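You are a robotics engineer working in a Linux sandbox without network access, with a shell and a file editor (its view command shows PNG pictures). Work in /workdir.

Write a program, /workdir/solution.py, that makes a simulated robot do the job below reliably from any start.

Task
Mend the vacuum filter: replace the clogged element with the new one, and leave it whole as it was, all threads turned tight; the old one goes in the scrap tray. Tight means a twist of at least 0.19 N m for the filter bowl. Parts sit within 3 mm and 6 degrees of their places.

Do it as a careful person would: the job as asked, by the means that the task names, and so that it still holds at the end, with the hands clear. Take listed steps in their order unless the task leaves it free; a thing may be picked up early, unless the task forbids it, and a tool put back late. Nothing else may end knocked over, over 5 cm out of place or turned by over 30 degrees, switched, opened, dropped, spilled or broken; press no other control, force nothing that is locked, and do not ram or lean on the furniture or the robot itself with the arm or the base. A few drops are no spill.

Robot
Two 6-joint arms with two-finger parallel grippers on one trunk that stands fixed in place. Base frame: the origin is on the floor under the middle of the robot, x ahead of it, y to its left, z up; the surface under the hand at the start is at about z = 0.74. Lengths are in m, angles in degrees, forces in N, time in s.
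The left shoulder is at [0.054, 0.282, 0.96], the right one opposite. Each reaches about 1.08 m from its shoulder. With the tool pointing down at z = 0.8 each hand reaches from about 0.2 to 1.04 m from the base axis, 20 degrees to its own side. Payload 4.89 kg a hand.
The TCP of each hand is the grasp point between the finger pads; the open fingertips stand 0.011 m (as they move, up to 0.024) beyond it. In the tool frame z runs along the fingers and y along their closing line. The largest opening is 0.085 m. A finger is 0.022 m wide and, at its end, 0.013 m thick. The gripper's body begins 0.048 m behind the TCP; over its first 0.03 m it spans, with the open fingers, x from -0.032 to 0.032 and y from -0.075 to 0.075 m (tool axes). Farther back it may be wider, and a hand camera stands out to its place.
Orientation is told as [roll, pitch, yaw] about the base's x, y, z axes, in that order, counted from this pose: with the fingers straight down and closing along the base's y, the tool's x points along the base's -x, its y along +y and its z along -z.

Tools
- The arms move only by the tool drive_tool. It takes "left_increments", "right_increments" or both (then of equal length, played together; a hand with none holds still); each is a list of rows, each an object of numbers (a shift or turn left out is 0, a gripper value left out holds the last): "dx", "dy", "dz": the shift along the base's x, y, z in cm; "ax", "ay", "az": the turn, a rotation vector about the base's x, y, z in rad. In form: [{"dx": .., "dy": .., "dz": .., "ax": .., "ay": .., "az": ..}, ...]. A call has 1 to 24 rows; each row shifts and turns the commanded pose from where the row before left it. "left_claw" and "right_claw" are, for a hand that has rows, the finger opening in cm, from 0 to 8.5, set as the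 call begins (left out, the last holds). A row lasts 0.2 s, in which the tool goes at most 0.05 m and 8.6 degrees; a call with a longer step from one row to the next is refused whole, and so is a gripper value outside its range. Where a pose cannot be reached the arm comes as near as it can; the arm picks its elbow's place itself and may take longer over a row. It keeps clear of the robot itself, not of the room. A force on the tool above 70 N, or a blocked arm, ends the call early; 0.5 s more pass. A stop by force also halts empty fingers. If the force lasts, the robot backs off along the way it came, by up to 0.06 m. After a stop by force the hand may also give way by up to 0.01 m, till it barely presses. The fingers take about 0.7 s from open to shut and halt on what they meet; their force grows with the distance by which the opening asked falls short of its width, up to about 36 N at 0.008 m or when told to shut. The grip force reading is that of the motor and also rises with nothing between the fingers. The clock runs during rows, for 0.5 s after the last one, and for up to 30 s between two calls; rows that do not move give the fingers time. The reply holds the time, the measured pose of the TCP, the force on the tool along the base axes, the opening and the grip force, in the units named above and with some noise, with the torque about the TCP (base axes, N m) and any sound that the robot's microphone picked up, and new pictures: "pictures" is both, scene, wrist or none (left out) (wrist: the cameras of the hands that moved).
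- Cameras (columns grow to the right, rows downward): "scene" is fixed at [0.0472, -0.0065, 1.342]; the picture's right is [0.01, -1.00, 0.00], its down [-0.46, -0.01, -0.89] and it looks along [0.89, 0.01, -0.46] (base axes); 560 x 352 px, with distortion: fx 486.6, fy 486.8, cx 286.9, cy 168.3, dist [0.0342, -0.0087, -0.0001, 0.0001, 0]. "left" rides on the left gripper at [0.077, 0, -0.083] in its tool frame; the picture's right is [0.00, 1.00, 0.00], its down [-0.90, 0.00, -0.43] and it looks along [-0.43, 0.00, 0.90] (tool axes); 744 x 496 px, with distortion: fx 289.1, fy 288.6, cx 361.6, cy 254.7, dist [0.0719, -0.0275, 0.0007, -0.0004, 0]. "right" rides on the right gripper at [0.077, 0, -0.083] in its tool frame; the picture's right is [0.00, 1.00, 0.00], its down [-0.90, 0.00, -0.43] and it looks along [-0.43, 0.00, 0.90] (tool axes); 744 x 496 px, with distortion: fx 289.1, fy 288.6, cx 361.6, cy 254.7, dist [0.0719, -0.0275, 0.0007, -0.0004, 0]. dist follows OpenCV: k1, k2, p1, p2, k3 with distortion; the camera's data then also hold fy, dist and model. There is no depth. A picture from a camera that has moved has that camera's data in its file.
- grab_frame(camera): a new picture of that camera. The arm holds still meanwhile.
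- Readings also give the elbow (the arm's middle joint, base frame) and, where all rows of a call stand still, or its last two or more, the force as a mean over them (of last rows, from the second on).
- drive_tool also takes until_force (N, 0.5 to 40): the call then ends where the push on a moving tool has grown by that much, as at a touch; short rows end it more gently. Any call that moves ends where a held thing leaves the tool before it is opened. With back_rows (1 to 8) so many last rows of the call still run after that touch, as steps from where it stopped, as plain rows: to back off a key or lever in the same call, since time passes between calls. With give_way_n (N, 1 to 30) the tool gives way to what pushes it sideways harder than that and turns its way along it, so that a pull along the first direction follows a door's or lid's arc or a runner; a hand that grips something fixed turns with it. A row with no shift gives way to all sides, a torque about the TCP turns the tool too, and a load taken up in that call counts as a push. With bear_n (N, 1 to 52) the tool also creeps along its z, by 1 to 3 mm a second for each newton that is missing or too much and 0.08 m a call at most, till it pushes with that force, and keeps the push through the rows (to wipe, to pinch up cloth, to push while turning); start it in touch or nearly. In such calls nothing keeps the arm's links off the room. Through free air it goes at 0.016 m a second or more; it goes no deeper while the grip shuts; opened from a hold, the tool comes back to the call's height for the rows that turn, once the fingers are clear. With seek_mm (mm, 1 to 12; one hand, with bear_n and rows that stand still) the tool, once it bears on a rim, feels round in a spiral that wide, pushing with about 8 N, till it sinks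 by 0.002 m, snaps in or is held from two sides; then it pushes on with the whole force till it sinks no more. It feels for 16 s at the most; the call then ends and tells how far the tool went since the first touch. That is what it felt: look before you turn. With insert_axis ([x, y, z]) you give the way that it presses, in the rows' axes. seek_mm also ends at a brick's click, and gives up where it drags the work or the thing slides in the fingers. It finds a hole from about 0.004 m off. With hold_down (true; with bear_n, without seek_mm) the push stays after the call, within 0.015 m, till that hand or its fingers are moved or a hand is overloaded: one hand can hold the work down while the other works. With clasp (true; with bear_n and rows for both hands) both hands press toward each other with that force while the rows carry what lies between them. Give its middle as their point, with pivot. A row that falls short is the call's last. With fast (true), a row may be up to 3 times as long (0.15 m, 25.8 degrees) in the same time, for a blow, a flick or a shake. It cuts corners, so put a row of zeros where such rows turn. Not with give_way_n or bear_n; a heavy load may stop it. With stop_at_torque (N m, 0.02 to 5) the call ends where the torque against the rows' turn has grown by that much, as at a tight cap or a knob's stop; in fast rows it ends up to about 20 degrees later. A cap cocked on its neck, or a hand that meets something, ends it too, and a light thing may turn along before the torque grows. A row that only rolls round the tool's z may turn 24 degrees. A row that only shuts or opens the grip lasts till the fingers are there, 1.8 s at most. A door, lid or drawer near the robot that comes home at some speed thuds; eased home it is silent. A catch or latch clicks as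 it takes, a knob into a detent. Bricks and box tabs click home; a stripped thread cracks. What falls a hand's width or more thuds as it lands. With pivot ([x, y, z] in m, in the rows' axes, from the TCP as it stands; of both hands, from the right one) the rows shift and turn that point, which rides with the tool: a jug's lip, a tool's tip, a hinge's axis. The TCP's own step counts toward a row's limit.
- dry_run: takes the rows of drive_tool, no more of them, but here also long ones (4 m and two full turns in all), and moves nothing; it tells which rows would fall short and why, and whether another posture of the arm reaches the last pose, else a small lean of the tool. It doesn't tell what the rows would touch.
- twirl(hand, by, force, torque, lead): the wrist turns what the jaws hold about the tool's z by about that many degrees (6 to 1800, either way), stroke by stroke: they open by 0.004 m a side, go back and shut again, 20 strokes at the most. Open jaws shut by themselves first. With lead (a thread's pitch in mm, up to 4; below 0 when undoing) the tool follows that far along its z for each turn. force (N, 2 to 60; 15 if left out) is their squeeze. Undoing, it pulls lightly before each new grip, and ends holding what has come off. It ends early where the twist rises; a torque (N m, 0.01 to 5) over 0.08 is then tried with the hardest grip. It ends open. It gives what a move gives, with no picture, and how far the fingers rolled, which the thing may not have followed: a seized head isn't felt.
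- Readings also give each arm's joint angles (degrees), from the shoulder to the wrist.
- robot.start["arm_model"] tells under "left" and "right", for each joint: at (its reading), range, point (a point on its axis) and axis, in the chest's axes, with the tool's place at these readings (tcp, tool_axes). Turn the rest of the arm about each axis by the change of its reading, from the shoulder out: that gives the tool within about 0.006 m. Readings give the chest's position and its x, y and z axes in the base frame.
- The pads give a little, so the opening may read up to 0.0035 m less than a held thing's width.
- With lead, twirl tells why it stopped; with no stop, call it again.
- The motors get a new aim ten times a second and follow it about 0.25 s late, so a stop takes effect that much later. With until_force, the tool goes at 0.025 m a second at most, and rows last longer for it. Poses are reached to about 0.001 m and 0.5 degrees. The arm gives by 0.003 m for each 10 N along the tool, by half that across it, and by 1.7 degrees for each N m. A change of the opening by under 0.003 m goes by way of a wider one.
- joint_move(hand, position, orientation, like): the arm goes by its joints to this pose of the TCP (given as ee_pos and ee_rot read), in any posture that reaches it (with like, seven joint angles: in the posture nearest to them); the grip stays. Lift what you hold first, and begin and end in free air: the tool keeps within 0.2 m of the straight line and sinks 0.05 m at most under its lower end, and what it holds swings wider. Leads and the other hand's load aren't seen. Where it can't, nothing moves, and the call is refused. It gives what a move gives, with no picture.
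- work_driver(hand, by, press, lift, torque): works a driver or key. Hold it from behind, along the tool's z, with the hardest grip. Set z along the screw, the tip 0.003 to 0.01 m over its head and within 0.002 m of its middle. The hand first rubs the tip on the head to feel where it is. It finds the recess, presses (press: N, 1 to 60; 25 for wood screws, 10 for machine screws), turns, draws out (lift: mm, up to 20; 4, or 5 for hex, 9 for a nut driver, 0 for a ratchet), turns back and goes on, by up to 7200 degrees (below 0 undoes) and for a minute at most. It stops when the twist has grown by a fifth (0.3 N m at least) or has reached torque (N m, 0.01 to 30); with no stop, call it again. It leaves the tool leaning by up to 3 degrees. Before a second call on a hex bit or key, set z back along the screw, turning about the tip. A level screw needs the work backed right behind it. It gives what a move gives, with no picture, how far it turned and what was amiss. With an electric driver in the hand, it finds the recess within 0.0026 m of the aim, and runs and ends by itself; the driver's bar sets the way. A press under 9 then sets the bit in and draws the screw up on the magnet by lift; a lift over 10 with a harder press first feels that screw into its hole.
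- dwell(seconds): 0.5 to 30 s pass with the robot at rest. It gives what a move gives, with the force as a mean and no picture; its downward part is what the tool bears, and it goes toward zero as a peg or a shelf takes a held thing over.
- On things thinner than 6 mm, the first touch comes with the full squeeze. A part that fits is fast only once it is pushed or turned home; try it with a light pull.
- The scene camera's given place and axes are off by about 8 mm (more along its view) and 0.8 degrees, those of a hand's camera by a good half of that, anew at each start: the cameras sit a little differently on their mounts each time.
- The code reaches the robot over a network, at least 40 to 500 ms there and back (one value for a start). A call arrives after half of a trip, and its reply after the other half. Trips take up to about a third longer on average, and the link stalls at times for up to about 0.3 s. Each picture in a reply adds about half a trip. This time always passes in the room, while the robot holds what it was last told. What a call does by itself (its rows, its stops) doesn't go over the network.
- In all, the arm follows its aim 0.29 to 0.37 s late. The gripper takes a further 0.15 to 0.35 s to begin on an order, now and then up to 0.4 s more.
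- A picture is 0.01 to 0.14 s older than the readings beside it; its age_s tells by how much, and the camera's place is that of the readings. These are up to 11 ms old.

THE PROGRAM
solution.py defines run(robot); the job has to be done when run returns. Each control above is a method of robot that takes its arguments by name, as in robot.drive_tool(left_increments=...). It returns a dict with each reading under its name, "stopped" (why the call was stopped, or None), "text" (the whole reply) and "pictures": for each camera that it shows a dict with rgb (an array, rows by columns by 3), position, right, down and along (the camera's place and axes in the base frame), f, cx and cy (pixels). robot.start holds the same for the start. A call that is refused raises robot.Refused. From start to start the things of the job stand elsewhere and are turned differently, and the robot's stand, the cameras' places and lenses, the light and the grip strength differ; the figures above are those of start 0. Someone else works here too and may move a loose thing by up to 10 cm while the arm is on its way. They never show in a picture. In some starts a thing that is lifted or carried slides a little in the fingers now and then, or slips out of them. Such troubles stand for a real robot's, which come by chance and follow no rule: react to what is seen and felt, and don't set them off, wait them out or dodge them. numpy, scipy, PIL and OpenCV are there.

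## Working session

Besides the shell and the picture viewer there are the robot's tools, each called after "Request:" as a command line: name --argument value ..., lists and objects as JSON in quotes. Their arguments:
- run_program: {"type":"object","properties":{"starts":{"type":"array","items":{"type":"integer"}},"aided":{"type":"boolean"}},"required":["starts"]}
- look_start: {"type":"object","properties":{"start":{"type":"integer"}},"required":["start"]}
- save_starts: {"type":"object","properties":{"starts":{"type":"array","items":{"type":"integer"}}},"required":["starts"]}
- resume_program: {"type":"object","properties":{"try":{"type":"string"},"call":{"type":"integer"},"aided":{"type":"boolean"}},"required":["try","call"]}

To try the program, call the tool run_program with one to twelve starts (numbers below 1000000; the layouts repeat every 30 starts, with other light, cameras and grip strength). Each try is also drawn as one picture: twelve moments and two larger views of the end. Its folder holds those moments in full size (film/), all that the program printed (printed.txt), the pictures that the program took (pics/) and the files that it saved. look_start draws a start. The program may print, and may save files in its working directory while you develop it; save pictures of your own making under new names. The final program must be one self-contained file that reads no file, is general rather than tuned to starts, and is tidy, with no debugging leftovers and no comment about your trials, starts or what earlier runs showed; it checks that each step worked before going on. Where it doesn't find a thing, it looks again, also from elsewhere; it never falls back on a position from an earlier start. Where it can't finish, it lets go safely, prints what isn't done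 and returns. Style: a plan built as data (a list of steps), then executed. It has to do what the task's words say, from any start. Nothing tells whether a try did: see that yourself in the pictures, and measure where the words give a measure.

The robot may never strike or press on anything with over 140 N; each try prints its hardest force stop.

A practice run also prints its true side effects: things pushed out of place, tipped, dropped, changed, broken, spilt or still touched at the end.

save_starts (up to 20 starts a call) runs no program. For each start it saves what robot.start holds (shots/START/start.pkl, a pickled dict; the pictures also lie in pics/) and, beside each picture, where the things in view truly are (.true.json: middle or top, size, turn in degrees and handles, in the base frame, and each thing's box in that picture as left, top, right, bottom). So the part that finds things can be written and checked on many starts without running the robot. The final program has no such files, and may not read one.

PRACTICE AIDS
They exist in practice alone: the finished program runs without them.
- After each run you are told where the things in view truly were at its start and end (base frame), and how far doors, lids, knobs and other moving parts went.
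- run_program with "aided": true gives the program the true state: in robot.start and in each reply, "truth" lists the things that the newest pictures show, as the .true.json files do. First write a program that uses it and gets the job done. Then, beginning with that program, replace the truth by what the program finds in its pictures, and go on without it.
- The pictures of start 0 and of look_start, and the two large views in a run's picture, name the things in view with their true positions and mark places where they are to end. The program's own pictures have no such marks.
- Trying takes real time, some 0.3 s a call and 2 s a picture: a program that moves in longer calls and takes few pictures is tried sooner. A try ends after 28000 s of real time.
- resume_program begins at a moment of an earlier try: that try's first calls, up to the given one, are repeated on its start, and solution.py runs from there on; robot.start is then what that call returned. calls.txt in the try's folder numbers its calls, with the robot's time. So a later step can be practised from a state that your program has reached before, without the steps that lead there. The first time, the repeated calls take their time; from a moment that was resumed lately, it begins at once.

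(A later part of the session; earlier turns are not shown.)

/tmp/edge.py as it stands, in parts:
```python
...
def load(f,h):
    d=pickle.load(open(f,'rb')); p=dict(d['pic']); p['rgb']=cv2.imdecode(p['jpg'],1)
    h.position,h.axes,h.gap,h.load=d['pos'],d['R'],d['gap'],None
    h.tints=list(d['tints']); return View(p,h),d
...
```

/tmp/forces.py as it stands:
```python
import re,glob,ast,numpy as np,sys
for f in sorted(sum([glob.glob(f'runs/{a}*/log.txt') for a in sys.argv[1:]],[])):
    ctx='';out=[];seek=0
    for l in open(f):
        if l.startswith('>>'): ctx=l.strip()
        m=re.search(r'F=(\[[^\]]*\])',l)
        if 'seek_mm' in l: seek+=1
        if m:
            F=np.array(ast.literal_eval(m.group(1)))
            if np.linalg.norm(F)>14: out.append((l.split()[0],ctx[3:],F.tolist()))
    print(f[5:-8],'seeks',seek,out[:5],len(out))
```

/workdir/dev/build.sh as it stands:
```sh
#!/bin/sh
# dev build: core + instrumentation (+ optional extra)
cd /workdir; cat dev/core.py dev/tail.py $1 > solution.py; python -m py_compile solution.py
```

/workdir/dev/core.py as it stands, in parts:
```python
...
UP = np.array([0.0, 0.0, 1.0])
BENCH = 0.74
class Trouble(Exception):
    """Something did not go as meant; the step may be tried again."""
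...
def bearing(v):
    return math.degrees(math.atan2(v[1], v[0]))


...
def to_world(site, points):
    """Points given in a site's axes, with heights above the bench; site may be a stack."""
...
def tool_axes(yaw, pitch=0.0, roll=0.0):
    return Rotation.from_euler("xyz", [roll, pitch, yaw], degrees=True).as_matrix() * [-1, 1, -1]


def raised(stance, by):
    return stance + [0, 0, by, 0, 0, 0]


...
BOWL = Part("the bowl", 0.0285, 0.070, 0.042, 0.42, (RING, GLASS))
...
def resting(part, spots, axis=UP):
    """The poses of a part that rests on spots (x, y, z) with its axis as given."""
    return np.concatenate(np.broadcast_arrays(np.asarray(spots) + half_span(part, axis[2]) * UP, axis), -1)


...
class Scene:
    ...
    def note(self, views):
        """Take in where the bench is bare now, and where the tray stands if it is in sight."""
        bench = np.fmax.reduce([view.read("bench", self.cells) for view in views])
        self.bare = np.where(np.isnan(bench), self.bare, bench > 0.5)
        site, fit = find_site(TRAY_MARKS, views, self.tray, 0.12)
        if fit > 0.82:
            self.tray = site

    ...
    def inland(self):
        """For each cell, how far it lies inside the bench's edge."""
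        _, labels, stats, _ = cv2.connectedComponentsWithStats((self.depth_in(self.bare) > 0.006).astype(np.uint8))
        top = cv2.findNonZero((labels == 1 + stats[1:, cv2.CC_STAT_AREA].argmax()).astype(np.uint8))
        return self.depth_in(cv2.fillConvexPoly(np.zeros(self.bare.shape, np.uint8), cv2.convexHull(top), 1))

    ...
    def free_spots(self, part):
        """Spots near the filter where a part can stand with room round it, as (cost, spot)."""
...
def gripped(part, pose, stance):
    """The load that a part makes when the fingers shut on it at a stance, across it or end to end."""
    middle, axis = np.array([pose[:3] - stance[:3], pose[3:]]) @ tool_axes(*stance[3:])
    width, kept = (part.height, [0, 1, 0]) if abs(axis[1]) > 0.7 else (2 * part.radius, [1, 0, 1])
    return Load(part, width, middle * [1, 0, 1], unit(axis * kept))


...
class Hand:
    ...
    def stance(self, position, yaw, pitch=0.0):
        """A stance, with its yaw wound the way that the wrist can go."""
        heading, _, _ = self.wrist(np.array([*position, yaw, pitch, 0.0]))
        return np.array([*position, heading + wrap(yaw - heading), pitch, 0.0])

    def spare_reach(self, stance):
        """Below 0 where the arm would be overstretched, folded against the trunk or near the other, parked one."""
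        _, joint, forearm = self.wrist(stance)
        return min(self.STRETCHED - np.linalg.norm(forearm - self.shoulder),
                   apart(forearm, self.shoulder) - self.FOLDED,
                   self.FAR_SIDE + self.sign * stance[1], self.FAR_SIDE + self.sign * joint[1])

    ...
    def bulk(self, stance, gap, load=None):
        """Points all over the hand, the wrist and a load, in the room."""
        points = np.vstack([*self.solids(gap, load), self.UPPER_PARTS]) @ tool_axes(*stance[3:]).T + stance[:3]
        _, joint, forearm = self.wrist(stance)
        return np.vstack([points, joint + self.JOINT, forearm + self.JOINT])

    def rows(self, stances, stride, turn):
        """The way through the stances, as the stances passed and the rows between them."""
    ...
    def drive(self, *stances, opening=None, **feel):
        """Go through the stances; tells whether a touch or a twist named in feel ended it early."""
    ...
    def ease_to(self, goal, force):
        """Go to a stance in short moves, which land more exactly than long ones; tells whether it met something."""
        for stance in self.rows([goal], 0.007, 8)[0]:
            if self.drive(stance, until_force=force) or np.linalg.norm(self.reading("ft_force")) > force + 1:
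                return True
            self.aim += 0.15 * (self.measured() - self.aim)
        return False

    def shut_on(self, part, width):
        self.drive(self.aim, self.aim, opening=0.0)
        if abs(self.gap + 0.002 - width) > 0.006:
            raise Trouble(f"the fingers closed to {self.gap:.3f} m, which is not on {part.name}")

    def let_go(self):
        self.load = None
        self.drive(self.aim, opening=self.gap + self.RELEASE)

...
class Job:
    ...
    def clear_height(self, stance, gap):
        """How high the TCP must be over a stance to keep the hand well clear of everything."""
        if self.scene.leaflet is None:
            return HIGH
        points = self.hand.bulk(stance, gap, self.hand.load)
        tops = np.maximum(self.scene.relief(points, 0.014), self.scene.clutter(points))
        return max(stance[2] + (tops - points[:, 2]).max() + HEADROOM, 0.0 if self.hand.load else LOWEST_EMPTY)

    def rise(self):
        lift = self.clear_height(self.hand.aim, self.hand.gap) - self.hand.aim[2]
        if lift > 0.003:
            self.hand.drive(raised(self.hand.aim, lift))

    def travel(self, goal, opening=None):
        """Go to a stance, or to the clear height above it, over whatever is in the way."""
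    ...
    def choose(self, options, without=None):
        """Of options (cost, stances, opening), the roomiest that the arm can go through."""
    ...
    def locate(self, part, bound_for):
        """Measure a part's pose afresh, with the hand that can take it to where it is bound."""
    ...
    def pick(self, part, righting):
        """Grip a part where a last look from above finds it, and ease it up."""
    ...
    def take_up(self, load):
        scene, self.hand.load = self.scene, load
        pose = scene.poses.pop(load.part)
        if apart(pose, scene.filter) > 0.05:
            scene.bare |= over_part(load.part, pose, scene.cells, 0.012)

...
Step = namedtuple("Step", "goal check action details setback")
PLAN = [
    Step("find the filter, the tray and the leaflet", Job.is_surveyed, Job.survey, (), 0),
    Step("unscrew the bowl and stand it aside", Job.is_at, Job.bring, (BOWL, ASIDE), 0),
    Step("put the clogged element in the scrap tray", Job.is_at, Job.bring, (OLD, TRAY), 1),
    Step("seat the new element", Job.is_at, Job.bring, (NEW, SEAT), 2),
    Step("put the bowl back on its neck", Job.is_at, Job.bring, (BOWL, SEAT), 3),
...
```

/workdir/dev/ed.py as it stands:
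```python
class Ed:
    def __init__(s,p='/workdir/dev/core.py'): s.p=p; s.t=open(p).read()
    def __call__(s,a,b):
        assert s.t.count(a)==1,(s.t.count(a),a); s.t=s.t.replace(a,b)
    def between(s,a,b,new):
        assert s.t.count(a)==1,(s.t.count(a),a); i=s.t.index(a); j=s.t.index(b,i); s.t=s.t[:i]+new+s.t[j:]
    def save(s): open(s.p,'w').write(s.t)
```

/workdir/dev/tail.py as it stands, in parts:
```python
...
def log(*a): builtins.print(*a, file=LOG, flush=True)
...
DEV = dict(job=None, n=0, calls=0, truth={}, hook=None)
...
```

View /tmp/edge.png

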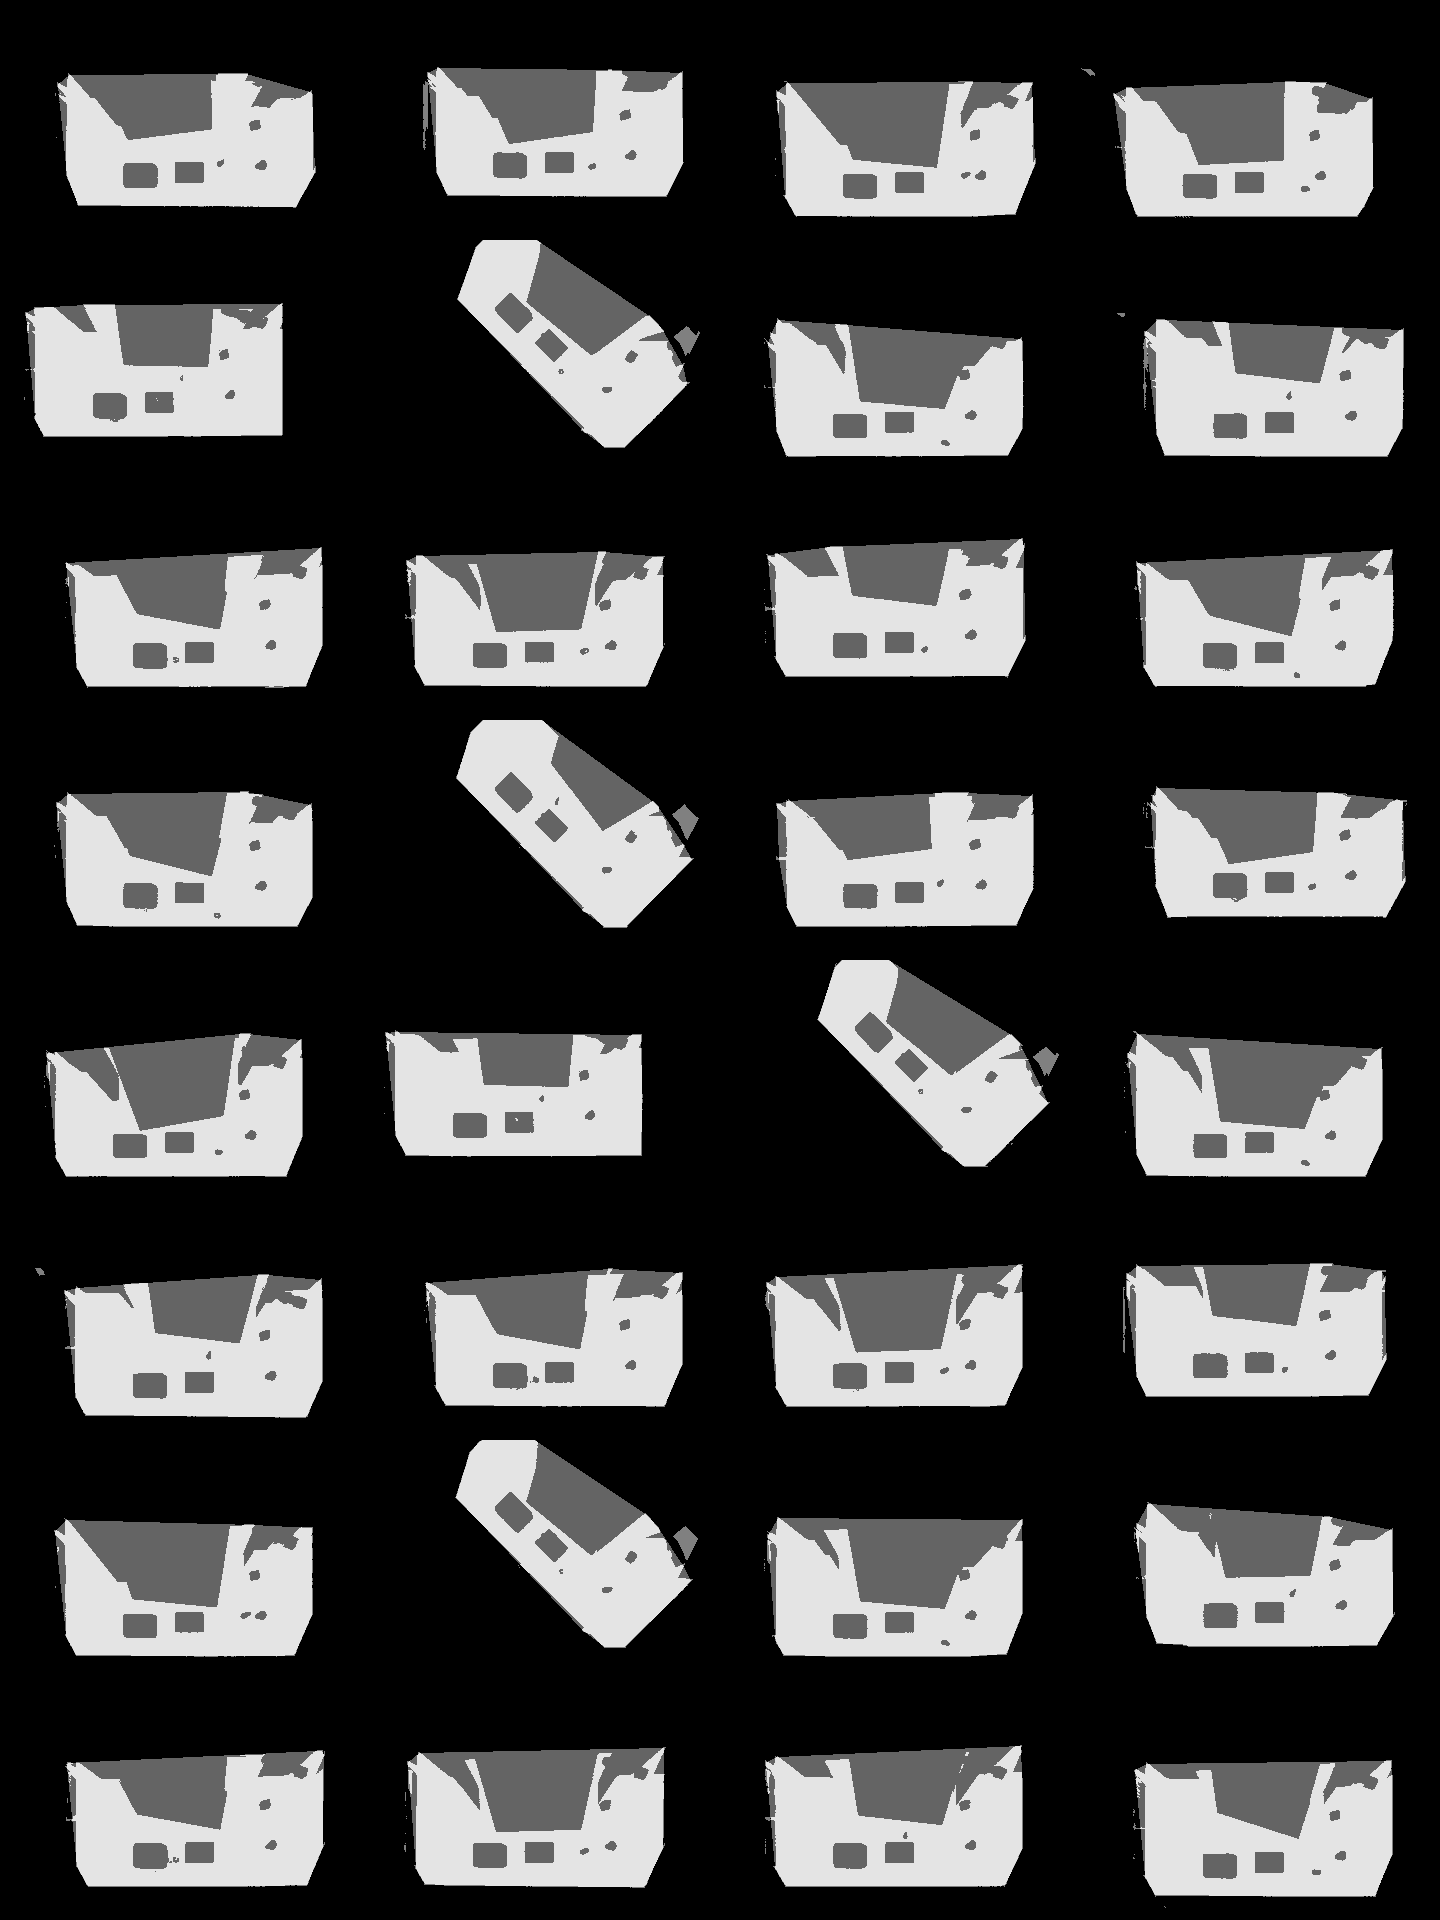

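```bash
cd /workdir/dev; ./py - <<'EOF'
from ed import Ed
e=Ed()
e('''CLUTTER_TOP = 0.05
''','''CLUTTER_TOP, BOARD_ROOM = 0.05, 0.04
''')
e('''        self.poses = {}
        xs, ys''','''        self.backward, self.limit = np.zeros(3), math.inf
        self.poses = {}
        xs, ys''')
e('''    def ground(self, points):
''','''    def find_limit(self):
        """A board stands over the bench's far edge, so the hands must keep short of that."""
        self.backward = to_world([0, 0, self.filter[2]], [[1, 0, -BENCH]])[0]
        self.limit = (self.cells[self.inland() > 0] @ self.backward).max() - BOARD_ROOM

    def overshoot(self, points):
        return max(0.0, (points @ self.backward).max() - self.limit)

    def ground(self, points):
''')
e('''        hand = self.hand
        self.rise()
        path = np.array([hand.aim, *hand.rows([goal], 0.018 if hand.load else 0.03, 8)[0]])
        floor = [self.clear_height(stance, max(hand.gap, opening or 0.0)) for stance in path]
''','''        hand, scene, gap = self.hand, self.scene, max(self.hand.gap, opening or 0.0)
        self.rise()
        path = np.array([hand.aim, *hand.rows([goal], 0.018 if hand.load else 0.03, 8)[0]])
        path[:, :3] -= [scene.overshoot(hand.bulk(stance, gap, hand.load)) * scene.backward for stance in path]
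        floor = [self.clear_height(stance, gap) for stance in path]
''')
e('''        spare, scene = self.hand.spare_reach(stance), self.scene
        if spare < 0:
            return math.inf
        points = self.hand.bulk(stance, gap)
''','''        scene, spare, points = self.scene, self.hand.spare_reach(stance), self.hand.bulk(stance, gap)
        if spare < 0 or scene.overshoot(points):
            return math.inf
''')
e('''        scene.note(views)
        self.last_place = dict''','''        scene.note(views)
        scene.find_limit()
        self.last_place = dict''')
e.save()
EOF
cat > stage.py <<'EOF'

# ---- dev: stage awkward places of the bowl after it has been stood aside
import os
def lay_down(job):
    hand = job.hand; pose = job.locate(BOWL, job.scene.filter)
    st = hand.stance(pose[:3] + 0.007 * UP, job.scene.filter[2] + 180 * 0, -22)
    job.travel(st, 0.085); hand.ease_to(st, 5); load = gripped(BOWL, pose, st); hand.shut_on(BOWL, load.width)
    hand.drive(raised(st, 0.015)); job.take_up(load)
    opts = []
    for (cost, spot), swing in product(job.scene.free_spots(BOWL), range(-180, 181, 30)):
        yaw = job.scene.filter[2] + swing; axes = tool_axes(yaw, 68)
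        s = hand.stance(resting(BOWL, spot, axes @ load.axis)[:3] - axes @ load.middle + 0.004 * UP, yaw, 68)
        opts.append((cost, [raised(s, 0.06), s], 0.076))
    s = job.choose(opts)[0][1]; job.travel(s); hand.ease_to(raised(s, -0.02), 4)
    axes = tool_axes(*s[3:]); job.scene.poses[BOWL] = np.r_[s[:3] + axes @ load.middle, axes @ load.axis]
    hand.let_go(); job.rise()
def place_lying(job, middle, heading, slide):
    """Lay the bowl with its axis along heading (site deg), then push it mouth first by slide."""
    job.locate(BOWL, job.scene.filter); job.pick(BOWL, False); hand = job.hand; load = hand.load; sc = job.scene
    pitch = min(np.arange(-30, 31), key=lambda p: abs(tool_axes(0, p)[2] @ load.axis))
    yaw = sc.filter[2] + heading - bearing(tool_axes(0, pitch) @ load.axis); axes = tool_axes(yaw, pitch)
    s = hand.stance(to_world(sc.filter, [[*middle, 0.0285 + 0.008]])[0] - axes @ load.middle, yaw, pitch)
    job.travel(s); hand.ease_to(s, 5)
    s[:3] -= slide * (axes @ load.axis); hand.ease_to(s, 5); hand.ease_to(raised(s, -0.015), 4)
    job.last_place[BOWL] = hand.position; hand.let_go(); job.rise()
def stage(job):
    DEV['staged'] = True; rng = np.random.default_rng(); kind = STAGE[rng.integers(len(STAGE))]; log('STAGE', kind)
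    if kind == 'hook':
        lay_down(job); side = rng.choice([-1, -1, 1]); slide = rng.uniform(0.015, 0.042); log('STAGE side', side, slide)
        place_lying(job, (rng.uniform(-0.008, 0.008), side * 0.115), side * 90 + rng.uniform(-15, 15), slide)
    if kind in ('wall', 'gone'):
        job.locate(BOWL, job.scene.filter); job.pick(BOWL, True); hand = job.hand; sc = job.scene
        where = (rng.uniform(0.36, 0.43), -0.3 + rng.uniform(-0.01, 0.02)) if kind == 'wall' else (-0.05, -0.68)
        s = hand.stance(to_world(sc.filter, [[*where, 0.05]])[0], sc.filter[2]); log('STAGE at', s)
        job.travel(s); hand.ease_to(raised(s, -0.02), 4); job.last_place[BOWL] = sc.seat; hand.let_go(); job.rise()
    log('STAGED'); raise Trouble('staged')
PLAN.insert(2, Step('stage', lambda job: DEV.get('staged'), stage, (), 1))
EOF
echo "STAGE = ['hook']" > s_hook.py; echo "STAGE = ['wall']" > s_wall.py;  echo "STAGE = ['gone']" > s_gone.py; sh build.sh "dev/stage.py dev/s_hook.py"; python3 /tmp/forces.py 027 | tail -20
```

```text
(no output)
```

Request:
run_program --starts '[56,50,52,55,57,58]' --aided true

```text
start 56: the program ran to its end; ended at 587 s after 364 calls; force stops 0; side effects: none; picture: runs/028_start56/film.png
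truly, at the start (base frame, m): new element middle [0.524, 0.016, 0.766], turned -170.0 degrees; filter bowl middle [0.385, 0.0, 0.817], turned -90.0 degrees; clogged element middle [0.385, 0.0, 0.808], turned -90.0 degrees; scrap top [0.365, 0.235, 0.744], turned -90.0 degrees; filter leaflet middle [0.687, 0.024, 0.873], turned -88.0 degrees; white sensor block middle [0.615, -0.32, 0.749], turned 12.0 degrees; wet pulp pot middle [0.415, -0.34, 0.756], turned -103.0 degrees
truly, at the end (base frame, m): new element middle [0.385, 0.0, 0.808], turned -169.0 degrees; filter bowl middle [0.385, 0.0, 0.817], turned 104.0 degrees; clogged element middle [0.361, 0.235, 0.77], turned -90.0 degrees; scrap top [0.365, 0.235, 0.744], turned -90.0 degrees; wet pulp pot middle [0.415, -0.34, 0.756], turned -103.0 degrees; scrap tray middle [0.365, 0.235, 0.757], turned -90.0 degrees; white sensor block middle [0.615, -0.32, 0.749], turned 12.0 degrees
Trouble while trying to stage: staged.
Done: the new element is in, the old one in the tray, the bowl tight at 0.32 N m.

start 50: the program ran to its end; ended at 756 s after 401 calls; force stops 0; side effects: none; picture: runs/028_start50/film.png
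truly, at the start (base frame, m): new element middle [0.351, -0.194, 0.766], turned 23.0 degrees; filter bowl middle [0.385, 0.0, 0.817], turned -90.0 degrees; clogged element middle [0.385, 0.0, 0.808], turned -90.0 degrees; scrap top [0.365, 0.235, 0.744], turned -90.0 degrees; filter leaflet middle [0.631, 0.107, 0.873], turned -93.0 degrees; white sensor block middle [0.615, -0.32, 0.749], turned 12.0 degrees; wet pulp pot middle [0.415, -0.34, 0.756], turned -103.0 degrees; paint brush middle [0.805, -0.42, 0.748], turned -110.0 degrees; scrap tray middle [0.365, 0.235, 0.757], turned -90.0 degrees
truly, at the end (base frame, m): new element middle [0.385, 0.0, 0.808], turned 12.0 degrees; filter bowl middle [0.385, 0.0, 0.817], turned 40.0 degrees; clogged element middle [0.367, 0.237, 0.77], turned -90.0 degrees; scrap top [0.365, 0.235, 0.744], turned -90.0 degrees; wet pulp pot middle [0.415, -0.34, 0.756], turned -103.0 degrees; scrap tray middle [0.365, 0.235, 0.757], turned -90.0 degrees; white sensor block middle [0.615, -0.32, 0.749], turned 12.0 degrees; filter leaflet middle [0.631, 0.107, 0.873], turned -93.0 degrees
Trouble while trying to stage: staged.
Trouble while trying to unscrew the bowl and stand it aside: the bowl slipped out of the fingers.
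Done: the new element is in, the old one in the tray, the bowl tight at 0.32 N m.

start 52: the program ran to its end; ended at 628 s after 365 calls; force stops 1, the hardest at 70 N; side effects: none; picture: runs/028_start52/film.png
truly, at the start (base frame, m): new element middle [0.532, -0.075, 0.766], turned -1.0 degrees; filter bowl middle [0.435, 0.0, 0.817], turned -90.0 degrees; clogged element middle [0.435, 0.0, 0.808], turned -90.0 degrees; scrap top [0.415, 0.235, 0.744], turned -90.0 degrees; white sensor block middle [0.665, -0.32, 0.749], turned 12.0 degrees; wet pulp pot middle [0.465, -0.34, 0.756], turned -103.0 degrees; filter leaflet middle [0.737, 0.051, 0.873], turned -71.0 degrees; scrap tray middle [0.415, 0.235, 0.757], turned -90.0 degrees; paint brush middle [0.855, -0.42, 0.748], turned -110.0 degrees
truly, at the end (base frame, m): new element middle [0.435, 0.0, 0.808], turned -31.0 degrees; filter bowl middle [0.435, 0.0, 0.817], turned 131.0 degrees; clogged element middle [0.413, 0.236, 0.77], turned -90.0 degrees; scrap top [0.415, 0.235, 0.744], turned -90.0 degrees; wet pulp pot middle [0.465, -0.34, 0.756], turned -103.0 degrees; scrap tray middle [0.415, 0.235, 0.757], turned -90.0 degrees; white sensor block middle [0.665, -0.32, 0.749], turned 12.0 degrees
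Trouble while trying to unscrew the bowl and stand it aside: the right hand was held up: stopped in row 3 (right hand): the force on the tool passed its limit at 70 N (the readings are from after the stop); the commanded pose is now the measured one.
Trouble while trying to stage: staged.
Done: the new element is in, the old one in the tray, the bowl tight at 0.31 N m.

start 55: the program ran to its end; ended at 744 s after 415 calls; force stops 0; side effects: none; picture: runs/028_start55/film.png
truly, at the start (base frame, m): new element middle [0.4, -0.142, 0.766], turned -169.0 degrees; filter bowl middle [0.485, 0.0, 0.817], turned -90.0 degrees; clogged element middle [0.485, 0.0, 0.808], turned -90.0 degrees; scrap top [0.465, 0.235, 0.744], turned -90.0 degrees; scrap tray middle [0.465, 0.235, 0.757], turned -90.0 degrees; filter leaflet middle [0.753, 0.056, 0.873], turned -96.0 degrees; wet pulp pot middle [0.515, -0.34, 0.756], turned -103.0 degrees; white sensor block middle [0.715, -0.32, 0.749], turned 12.0 degrees
truly, at the end (base frame, m): new element middle [0.485, 0.0, 0.808], turned -168.0 degrees; filter bowl middle [0.485, 0.0, 0.817], turned 146.0 degrees; clogged element middle [0.469, 0.234, 0.77], turned -83.0 degrees; scrap top [0.465, 0.235, 0.744], turned -90.0 degrees; wet pulp pot middle [0.515, -0.34, 0.756], turned -103.0 degrees; scrap tray middle [0.465, 0.235, 0.757], turned -90.0 degrees
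Trouble while trying to stage: staged.
Trouble while trying to unscrew the bowl and stand it aside: the bowl is no longer seen where it was.
Trouble while trying to unscrew the bowl and stand it aside: the bowl is no longer seen where it was.
Trouble while trying to unscrew the bowl and stand it aside: the bowl is no longer seen where it was.
Trouble while trying to unscrew the bowl and stand it aside: the bowl is no longer seen where it was.
Trouble while trying to unscrew the bowl and stand it aside: the bowl is no longer seen where it was.
Done: the new element is in, the old one in the tray, the bowl tight at 0.32 N m.

start 57: the program ran to its end; ended at 604 s after 371 calls; force stops 0; side effects: none; picture: runs/028_start57/film.png
truly, at the start (base frame, m): new element middle [0.53, -0.073, 0.766], turned 32.0 degrees; filter bowl middle [0.435, -0.1, 0.817], turned -90.0 degrees; clogged element middle [0.435, -0.1, 0.808], turned -90.0 degrees; scrap top [0.415, 0.135, 0.744], turned -90.0 degrees; filter leaflet middle [0.698, 0.005, 0.873], turned -91.0 degrees; scrap tray middle [0.415, 0.135, 0.757], turned -90.0 degrees; wet pulp pot middle [0.465, -0.44, 0.756], turned -103.0 degrees; white sensor block middle [0.665, -0.42, 0.749], turned 12.0 degrees
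truly, at the end (base frame, m): new element middle [0.435, -0.1, 0.808], turned 34.0 degrees; filter bowl middle [0.435, -0.1, 0.817], turned 144.0 degrees; clogged element middle [0.416, 0.134, 0.77], turned -90.0 degrees; scrap top [0.415, 0.135, 0.744], turned -90.0 degrees; wet pulp pot middle [0.465, -0.44, 0.756], turned -103.0 degrees; scrap tray middle [0.415, 0.135, 0.757], turned -90.0 degrees; white sensor block middle [0.665, -0.42, 0.749], turned 12.0 degrees
Trouble while trying to stage: staged.
Done: the new element is in, the old one in the tray, the bowl tight at 0.32 N m.

start 58: the program ran to its end; ended at 701 s after 361 calls; force stops 0; side effects: none; picture: runs/028_start58/film.png
truly, at the start (base frame, m): new element middle [0.478, 0.066, 0.766], turned 76.0 degrees; filter bowl middle [0.435, -0.05, 0.817], turned -90.0 degrees; clogged element middle [0.435, -0.05, 0.808], turned -90.0 degrees; scrap top [0.415, 0.185, 0.744], turned -90.0 degrees; filter leaflet middle [0.632, -0.008, 0.873], turned -97.0 degrees; scrap tray middle [0.415, 0.185, 0.757], turned -90.0 degrees; white sensor block middle [0.665, -0.37, 0.749], turned 12.0 degrees; wet pulp pot middle [0.465, -0.39, 0.756], turned -103.0 degrees
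truly, at the end (base frame, m): new element middle [0.435, -0.05, 0.808], turned 15.0 degrees; filter bowl middle [0.435, -0.05, 0.817], turned -11.0 degrees; clogged element middle [0.415, 0.191, 0.77], turned -90.0 degrees; scrap top [0.415, 0.185, 0.744], turned -90.0 degrees; wet pulp pot middle [0.465, -0.39, 0.756], turned -103.0 degrees; scrap tray middle [0.415, 0.185, 0.757], turned -90.0 degrees; white sensor block middle [0.665, -0.37, 0.749], turned 12.0 degrees
Trouble while trying to stage: staged.
Done: the new element is in, the old one in the tray, the bowl tight at 0.31 N m.
```

```bash
cd /workdir/runs/028_start52; n=$(grep -n "passed its limit" log.txt | head -1 | cut -d: -f1); sed -n "$((n-45)),$((n+25))p" log.txt | cut -c1-230
```

```text
  31 r t=57.0 n=1 {'until_force': 5} p=[0.4337, 0.0005, 0.8441] r=[0.1, 0.2, -90.0] F=[-0.4, -0.4, -0.2] M=[0.02, 0.04, -0.01] gap=0.085
  32 r t=57.9 n=1 {'until_force': 5} p=[0.4344, 0.0004, 0.839] r=[0.2, 0.2, -90.0] F=[-0.7, 0.1, -0.1] M=[-0.05, -0.03, -0.04] gap=0.085
  33 r t=58.9 n=1 {'until_force': 5} p=[0.4362, 0.0016, 0.8318] r=[0.1, 0.2, -90.0] F=[0.1, -0.2, 0.0] M=[0.07, 0.01, 0.0] gap=0.085
  34 r t=61.3 n=2 {'right_claw': 0.0} p=[0.436, 0.0015, 0.8319] r=[0.0, -0.1, -90.0] F=[-3.6, 0.2, 1.0] M=[-0.04, -0.01, 0.0] gap=0.053
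  35 r t=66.5 n=22  p=[0.4339, -0.001, 0.8352] r=[0.0, 0.1, 89.7] F=[-2.8, -3.6, -1.4] M=[-0.17, -0.08, -0.04] gap=0.053
  36 r t=67.6 n=1 {'until_force': 6} p=[0.4338, -0.001, 0.8352] r=[0.0, 0.1, 89.8] F=[-1.5, -1.8, -1.1] M=[-0.04, 0.07, -0.01] gap=0.053
      TEXT ['stopped in row 1 (right hand): TOUCH']
  37 r t=68.9 n=1 {'right_claw': 7.199999999999999} p=[0.434, 0.0002, 0.8349] r=[0.0, 0.1, 89.8] F=[0.0, 0.7, 0.3] M=[-0.02, 0.01, -0.03] gap=0.0723
  38 r t=74.1 n=22  p=[0.4361, -0.0003, 0.8328] r=[-0.2, 0.1, -89.8] F=[-0.4, 0.4, -0.2] M=[-0.01, -0.03, 0.0] gap=0.0723
  39 r t=76.5 n=2 {'right_claw': 0.0} p=[0.4356, -0.0003, 0.8331] r=[-0.3, 0.1, -89.7] F=[-0.1, 0.1, -0.6] M=[-0.01, -0.01, 0.03] gap=0.0528
  40 r t=81.6 n=22  p=[0.4342, -0.0003, 0.8337] r=[-0.4, 0.0, 90.2] F=[-3.6, 0.6, -2.1] M=[0.07, -0.08, -0.03] gap=0.0528
  41 r t=82.7 n=1 {'until_force': 6} p=[0.4342, -0.0003, 0.8337] r=[-0.3, 0.0, 90.2] F=[-0.2, 0.1, -3.6] M=[0.01, 0.07, 0.06] gap=0.0528
      TEXT ['stopped in row 1 (right hand): TOUCH']
  42 r t=84.1 n=1 {'right_claw': 7.180000000000001} p=[0.4356, 0.0001, 0.8347] r=[-0.1, 0.0, 90.1] F=[0.0, 0.8, 0.3] M=[0.03, 0.0, 0.03] gap=0.0725
  43 r t=89.2 n=22  p=[0.4352, 0.0005, 0.8345] r=[-0.1, -0.2, -90.0] F=[0.1, -0.2, 0.4] M=[-0.02, 0.02, -0.02] gap=0.0725
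  44 r t=91.6 n=2 {'right_claw': 0.0} p=[0.4348, 0.0007, 0.8337] r=[-0.2, -0.2, -89.9] F=[-3.8, 0.1, 0.2] M=[0.02, -0.04, -0.03] gap=0.0532
  45 r t=96.8 n=22  p=[0.4342, -0.0006, 0.8364] r=[-0.3, 0.0, 90.0] F=[-3.0, -3.6, 0.8] M=[-0.17, -0.04, -0.02] gap=0.0532
  46 r t=97.8 n=1 {'until_force': 6} p=[0.4341, -0.0006, 0.8364] r=[-0.3, 0.0, 90.0] F=[-1.5, -2.2, -1.7] M=[-0.02, 0.04, 0.01] gap=0.0532
      TEXT ['stopped in row 1 (right hand): TOUCH']
  47 r t=99.4 n=1 {'right_claw': 7.22} p=[0.4356, 0.0012, 0.8364] r=[-0.3, 0.0, 90.0] F=[-0.7, 0.4, 1.2] M=[-0.02, 0.03, -0.01] gap=0.0725
  48 r t=104.5 n=22  p=[0.4351, 0.0005, 0.8317] r=[-0.3, -0.3, -89.7] F=[-1.1, -0.1, -0.4] M=[-0.03, 0.01, 0.01] gap=0.0725
  49 r t=106.9 n=2 {'right_claw': 0.0} p=[0.4346, 0.0008, 0.8321] r=[-0.3, -0.2, -89.7] F=[-2.0, 0.6, 0.2] M=[-0.04, 0.23, -0.01] gap=0.0533
  50 r t=112.1 n=22  p=[0.4359, -0.0001, 0.833] r=[-0.4, 0.0, 89.9] F=[-3.0, -4.4, 1.2] M=[0.07, -0.05, -0.04] gap=0.0533
  51 r t=113.1 n=1 {'until_force': 6} p=[0.4359, -0.0001, 0.833] r=[-0.4, 0.0, 90.0] F=[-4.7, -0.6, -0.8] M=[-0.01, 0.02, -0.04] gap=0.0533
      TEXT ['stopped in row 1 (right hand): TOUCH']
  52 r t=115.3 n=1 {'right_claw': 7.23} p=[0.4359, -0.0001, 0.833] r=[-0.4, 0.0, 90.0] F=[0.0, -0.5, 0.1] M=[-0.04, 0.0, 0.01] gap=0.0723
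  53 r t=120.5 n=22  p=[0.4356, 0.0004, 0.8329] r=[0.0, -0.1, -90.1] F=[0.6, 0.1, 0.6] M=[0.01, -0.01, 0.0] gap=0.0723
  54 r t=122.9 n=2 {'right_claw': 0.0} p=[0.4351, 0.0005, 0.8332] r=[-0.1, -0.1, -90.0] F=[0.3, -0.4, -0.3] M=[0.0, -0.01, 0.01] gap=0.053
  55 r t=128.0 n=22  p=[0.4339, -0.0008, 0.8348] r=[-0.2, 0.1, 90.0] F=[-1.8, -5.8, -2.2] M=[-0.19, -0.13, -0.03] gap=0.053
  56 r t=129.1 n=1 {'until_force': 6} p=[0.4339, -0.0008, 0.8348] r=[-0.2, 0.1, 90.0] F=[-5.0, -5.0, 0.4] M=[-0.01, -0.03, -0.06] gap=0.053
      TEXT ['stopped in row 1 (right hand): TOUCH']
  57 r t=131.3 n=1 {'right_claw': 7.199999999999999} p=[0.4338, -0.0008, 0.8348] r=[-0.2, 0.1, 90.0] F=[0.4, -0.1, -0.5] M=[0.02, -0.02, 0.03] gap=0.0723
  58 r t=136.4 n=22  p=[0.4365, 0.0008, 0.8337] r=[-0.1, -0.2, -90.2] F=[0.4, 0.3, 0.5] M=[0.01, 0.02, 0.02] gap=0.0723
  59 r t=138.8 n=2 {'right_claw': 0.0} p=[0.436, 0.0009, 0.8339] r=[-0.2, -0.2, -90.2] F=[-3.6, 0.4, 0.5] M=[0.02, 0.03, 0.0] gap=0.0532
  60 r t=143.9 n=22  p=[0.4345, -0.0009, 0.8344] r=[-0.2, 0.0, 89.8] F=[-3.9, -3.9, 3.1] M=[0.01, 0.0, -0.05] gap=0.0532
  61 r t=145.0 n=1 {'until_force': 6} p=[0.4344, -0.0009, 0.8344] r=[-0.2, 0.0, 89.8] F=[-1.2, -0.2, -1.8] M=[-0.01, 0.03, -0.04] gap=0.0532
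      TEXT ['stopped in row 1 (right hand): TOUCH']
  62 r t=146.4 n=1 {'right_claw': 7.22} p=[0.4353, -0.0008, 0.8354] r=[-0.2, 0.0, 89.8] F=[0.3, 0.6, 0.3] M=[0.0, 0.01, 0.03] gap=0.0723
  63 r t=151.5 n=22  p=[0.4355, -0.001, 0.8331] r=[-0.3, -0.1, -90.0] F=[-0.6, 0.5, 0.0] M=[0.02, 0.0, 0.01] gap=0.0723
  64 r t=153.7 n=2 {'right_claw': 0.0} p=[0.4344, -0.0002, 0.8329] r=[-0.4, -0.2, -89.9] F=[-4.3, -0.9, 0.5] M=[0.01, -0.02, 0.0] gap=0.053
  65 r t=158.9 n=22  p=[0.4353, 0.0002, 0.8342] r=[0.1, 0.0, 90.0] F=[-0.8, -3.8, -0.9] M=[-0.13, 0.02, -0.01] gap=0.053
  66 r t=160.1 n=1 {'until_force': 6} p=[0.4349, 0.0002, 0.847] r=[0.1, -0.2, 89.8] F=[-1.0, 0.5, -0.5] M=[-0.03, 0.01, 0.03] gap=0.0535
   * take_up 0.0s ([0.0, 0.0, 0.007], [0.0, 0.0, -1.0])
>> put aside
  67 r t=161.2 n=3  p=[0.4349, -0.0002, 0.8502] r=[0.2, -0.2, 89.8] F=[2.5, 0.8, -1.5] M=[-0.01, 0.04, -0.01] gap=0.053
      TEXT ['stopped in row 3 (right hand): the force on the tool passed its limit at 70 N (the readings are from after the stop); the commanded pose is now the measured one']
PRINT Trouble while trying to unscrew the bowl and stand it aside: the right hand was held up: stopped in row 3 (right hand): the force on the tool passed its limit at 70 N (the readings are from after the stop); the commanded pos
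>> make_safe
>> put aside
  68 r t=162.5 n=3  p=[0.4337, -0.0002, 0.9035] r=[0.1, -0.2, 89.8] F=[0.6, 0.4, -0.8] M=[0.01, 0.02, 0.0] gap=0.053
  69 VIEW v010
   * find_site 0.1s ('tray', [0.268, 0.086, -70.095], 0.01)
   * choose 0.5s (275, [0.56, 0.02, 0.782, 0.053, 0.0], 0.076, 'awk', np.float64(0.0))
  71 r t=167.2 n=16  p=[0.5604, 0.0199, 0.8107] r=[-0.2, 0.2, 0.0] F=[0.7, 0.1, -0.7] M=[-0.03, 0.01, -0.01] gap=0.053
  72 r t=168.2 n=1 {'until_force': 4} p=[0.5591, 0.0192, 0.8052] r=[-0.2, 0.2, 0.0] F=[0.1, -0.1, 0.5] M=[0.0, -0.02, -0.02] gap=0.053
  73 r t=169.4 n=1 {'until_force': 4} p=[0.5605, 0.0198, 0.8008] r=[-0.1, 0.2, 0.0] F=[-0.2, -0.7, 0.1] M=[0.02, 0.0, 0.03] gap=0.053
      TEXT ['stopped in row 1 (right hand): TOUCH']
  74 r t=170.7 n=1 {'right_claw': 7.199999999999999} p=[0.5605, 0.0198, 0.8008] r=[-0.1, 0.2, 0.0] F=[0.1, 0.2, 0.4] M=[-0.03, -0.06, -0.04] gap=0.0726
  75 r t=171.8 n=2  p=[0.5608, 0.0195, 0.8614] r=[-0.1, 0.1, 0.0] F=[0.2, -0.1, 0.4] M=[0.01, -0.04, -0.01] gap=0.0726
==== CHECK unscrew the bowl and stand it aside
   * choose 0.5s (28, [0.56, 0.02, 0.88, 45.053, 0.0], 0.085, 'awk', np.float64(0.0))
  77 r t=174.7 n=8 {'right_claw': 8.5} p=[0.5606, 0.0199, 0.8796] r=[-0.2, -0.1, -44.9] F=[0.1, -0.6, -0.2] M=[-0.02, 0.0, 0.05] gap=0.0851
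  78 VIEW v011
  79 r t=178.6 n=14 {'right_claw': 8.5} p=[0.5606, 0.0198, 0.8794] r=[-0.1, 0.0, 45.3] F=[0.1, 0.7, -0.2] M=[0.0, -0.01, -0.01] gap=0.0851
  80 VIEW v012
   * find_site 0.1s ('tray', [0.452, 0.193, 67.696], 0.45)
   * likely_poses 0.3s ('the bowl', 2106, [([0.561, 0.02, 0.775], 0, 0.84)])
   * likely_poses 0.4s ('the bowl', 4050, [([0.561, 0.021, 0.775], 1, 0.84)])
   * measure 1.0s ('the bowl', [0.561, 0.0208, 0.775], [0.0, 0.0, 1.0], 'tilt', 0, 'fit', 0.75, 'TRUE', ([0.56, 0.02, 0.775], 'tilt', 0, 'yaw', -1.0))
   * is_at 7.5s ('the bowl', 'aside', True)
STAGE hook
```

```bash
cd /workdir/runs/028_start55; n=$(grep -n "STAGED" log.txt | head -1 | cut -d: -f1); sed -n "$n,$((n+190))p" log.txt | grep -E "measure|choose|PRINT|VIEW|>>|take_up" | cut -c1-230 | head -70
```

```text
PRINT Trouble while trying to stage: staged.
>> make_safe
   * choose 0.3s (28, [0.478, 0.08, 1.04, -45.224, 0.0], 0.085, 'awk', np.float64(0.0))
  160 VIEW v018
  162 VIEW v019
   * choose 1.9s (28, [0.476, 0.083, 0.874, 44.776, 0.0], 0.085, 'awk', np.float64(0.0))
  165 VIEW v020
  167 VIEW v021
   * measure 3.5s ('the bowl', [0.4784, 0.0845, 0.7685], [-0.0, 1.0, 0.0], 'tilt', 90, 'fit', 0.44, 'TRUE', ([0.477, 0.084, 0.771], 'tilt', 100, 'yaw', -40.0))
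>> pick the bowl
   * choose 1.1s (120, [0.478, 0.092, 0.768, -89.964, -24.0], 0.079, 'awk', np.float64(0.0))
  170 VIEW v022
PRINT Trouble while trying to unscrew the bowl and stand it aside: the bowl is no longer seen where it was.
>> make_safe
   * choose 0.4s (28, [0.478, 0.085, 0.874, 44.776, 0.0], 0.085, 'awk', np.float64(0.0))
  174 VIEW v023
  176 VIEW v024
   * measure 1.7s ('the bowl', [0.4781, 0.0844, 0.7685], [-0.04, 1.0, 0.0], 'tilt', 90, 'fit', 0.42, 'TRUE', ([0.477, 0.084, 0.771], 'tilt', 100, 'yaw', -40.0))
>> pick the bowl
   * choose 1.1s (120, [0.478, 0.091, 0.768, -87.861, -24.0], 0.079, 'awk', np.float64(0.0))
  179 VIEW v025
PRINT Trouble while trying to unscrew the bowl and stand it aside: the bowl is no longer seen where it was.
>> make_safe
   * choose 0.3s (28, [0.478, 0.084, 0.874, 44.776, 0.0], 0.085, 'awk', np.float64(0.0))
  183 VIEW v026
  185 VIEW v027
   * measure 3.3s ('the bowl', [0.4793, 0.0827, 0.7685], [-0.03, 1.0, 0.0], 'tilt', 90, 'fit', 0.45, 'TRUE', ([0.477, 0.084, 0.771], 'tilt', 100, 'yaw', -40.0))
>> pick the bowl
   * choose 2.8s (120, [0.479, 0.09, 0.768, -88.17, -24.0], 0.079, 'awk', np.float64(0.0))
  188 VIEW v028
PRINT Trouble while trying to unscrew the bowl and stand it aside: the bowl is no longer seen where it was.
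>> make_safe
   * choose 0.4s (28, [0.479, 0.083, 0.874, 44.776, 0.0], 0.085, 'awk', np.float64(0.0))
  192 VIEW v029
  194 VIEW v030
   * measure 2.4s ('the bowl', [0.4778, 0.0846, 0.7685], [-0.01, 1.0, 0.0], 'tilt', 90, 'fit', 0.43, 'TRUE', ([0.477, 0.084, 0.771], 'tilt', 100, 'yaw', -40.0))
>> pick the bowl
   * choose 1.6s (120, [0.478, 0.092, 0.768, -89.421, -24.0], 0.079, 'awk', np.float64(0.0))
  197 VIEW v031
PRINT Trouble while trying to unscrew the bowl and stand it aside: the bowl is no longer seen where it was.
>> make_safe
   * choose 0.2s (28, [0.478, 0.085, 0.874, 44.776, 0.0], 0.085, 'awk', np.float64(0.0))
  201 VIEW v032
  203 VIEW v033
   * measure 2.6s ('the bowl', [0.4781, 0.0838, 0.7685], [-0.04, 1.0, 0.0], 'tilt', 90, 'fit', 0.45, 'TRUE', ([0.477, 0.084, 0.771], 'tilt', 100, 'yaw', -40.0))
>> pick the bowl
   * choose 2.4s (120, [0.478, 0.091, 0.768, -87.642, -24.0], 0.079, 'awk', np.float64(0.0))
  206 VIEW v034
PRINT Trouble while trying to unscrew the bowl and stand it aside: the bowl is no longer seen where it was.
>> make_safe
   * choose 0.2s (28, [0.478, 0.084, 0.874, 44.776, 0.0], 0.085, 'awk', np.float64(0.0))
  210 VIEW v035
  212 VIEW v036
   * measure 2.9s ('the bowl', [0.4785, 0.0827, 0.7685], [-0.02, 1.0, 0.0], 'tilt', 90, 'fit', 0.45, 'TRUE', ([0.477, 0.084, 0.771], 'tilt', 100, 'yaw', -40.0))
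>> pick the bowl
   * choose 2.0s (120, [0.478, 0.09, 0.768, -88.775, -24.0], 0.079, 'awk', np.float64(0.0))
  215 VIEW v037
   * take_up 0.0s ([-0.0068, -0.0, 0.0032], [0.91, 0.0, -0.41])
>> put aside
  233 VIEW v038
   * choose 1.5s (275, [0.5, -0.22, 0.783, -30.224, 66.0], 0.076, 'awk', np.float64(0.0))
   * choose 0.2s (28, [0.5, -0.22, 0.88, 44.776, 0.0], 0.085, 'awk', np.float64(0.0))
  245 VIEW v039
  247 VIEW v040
   * measure 2.0s ('the bowl', [0.5084, -0.225, 0.775], [0.0, 0.0, 1.0], 'tilt', 0, 'fit', 0.77, 'TRUE', ([0.508, -0.224, 0.775], 'tilt', 0, 'yaw', 138.0))
   * choose 0.7s (28, [0.485, 0.0, 0.904, -45.224, 0.0], 0.085, 'awk', np.float64(0.0))
  250 VIEW v041
  252 VIEW v042
   * measure 1.8s ('the clogged element', [0.4855, 0.0013, 0.808], [0.0, 0.0, 1.0], 'tilt', 0, 'fit', 0.83, 'TRUE', ([0.485, 0.0, 0.808], 'tilt', 0, 'yaw', -90.0))
>> pick the clogged element
```

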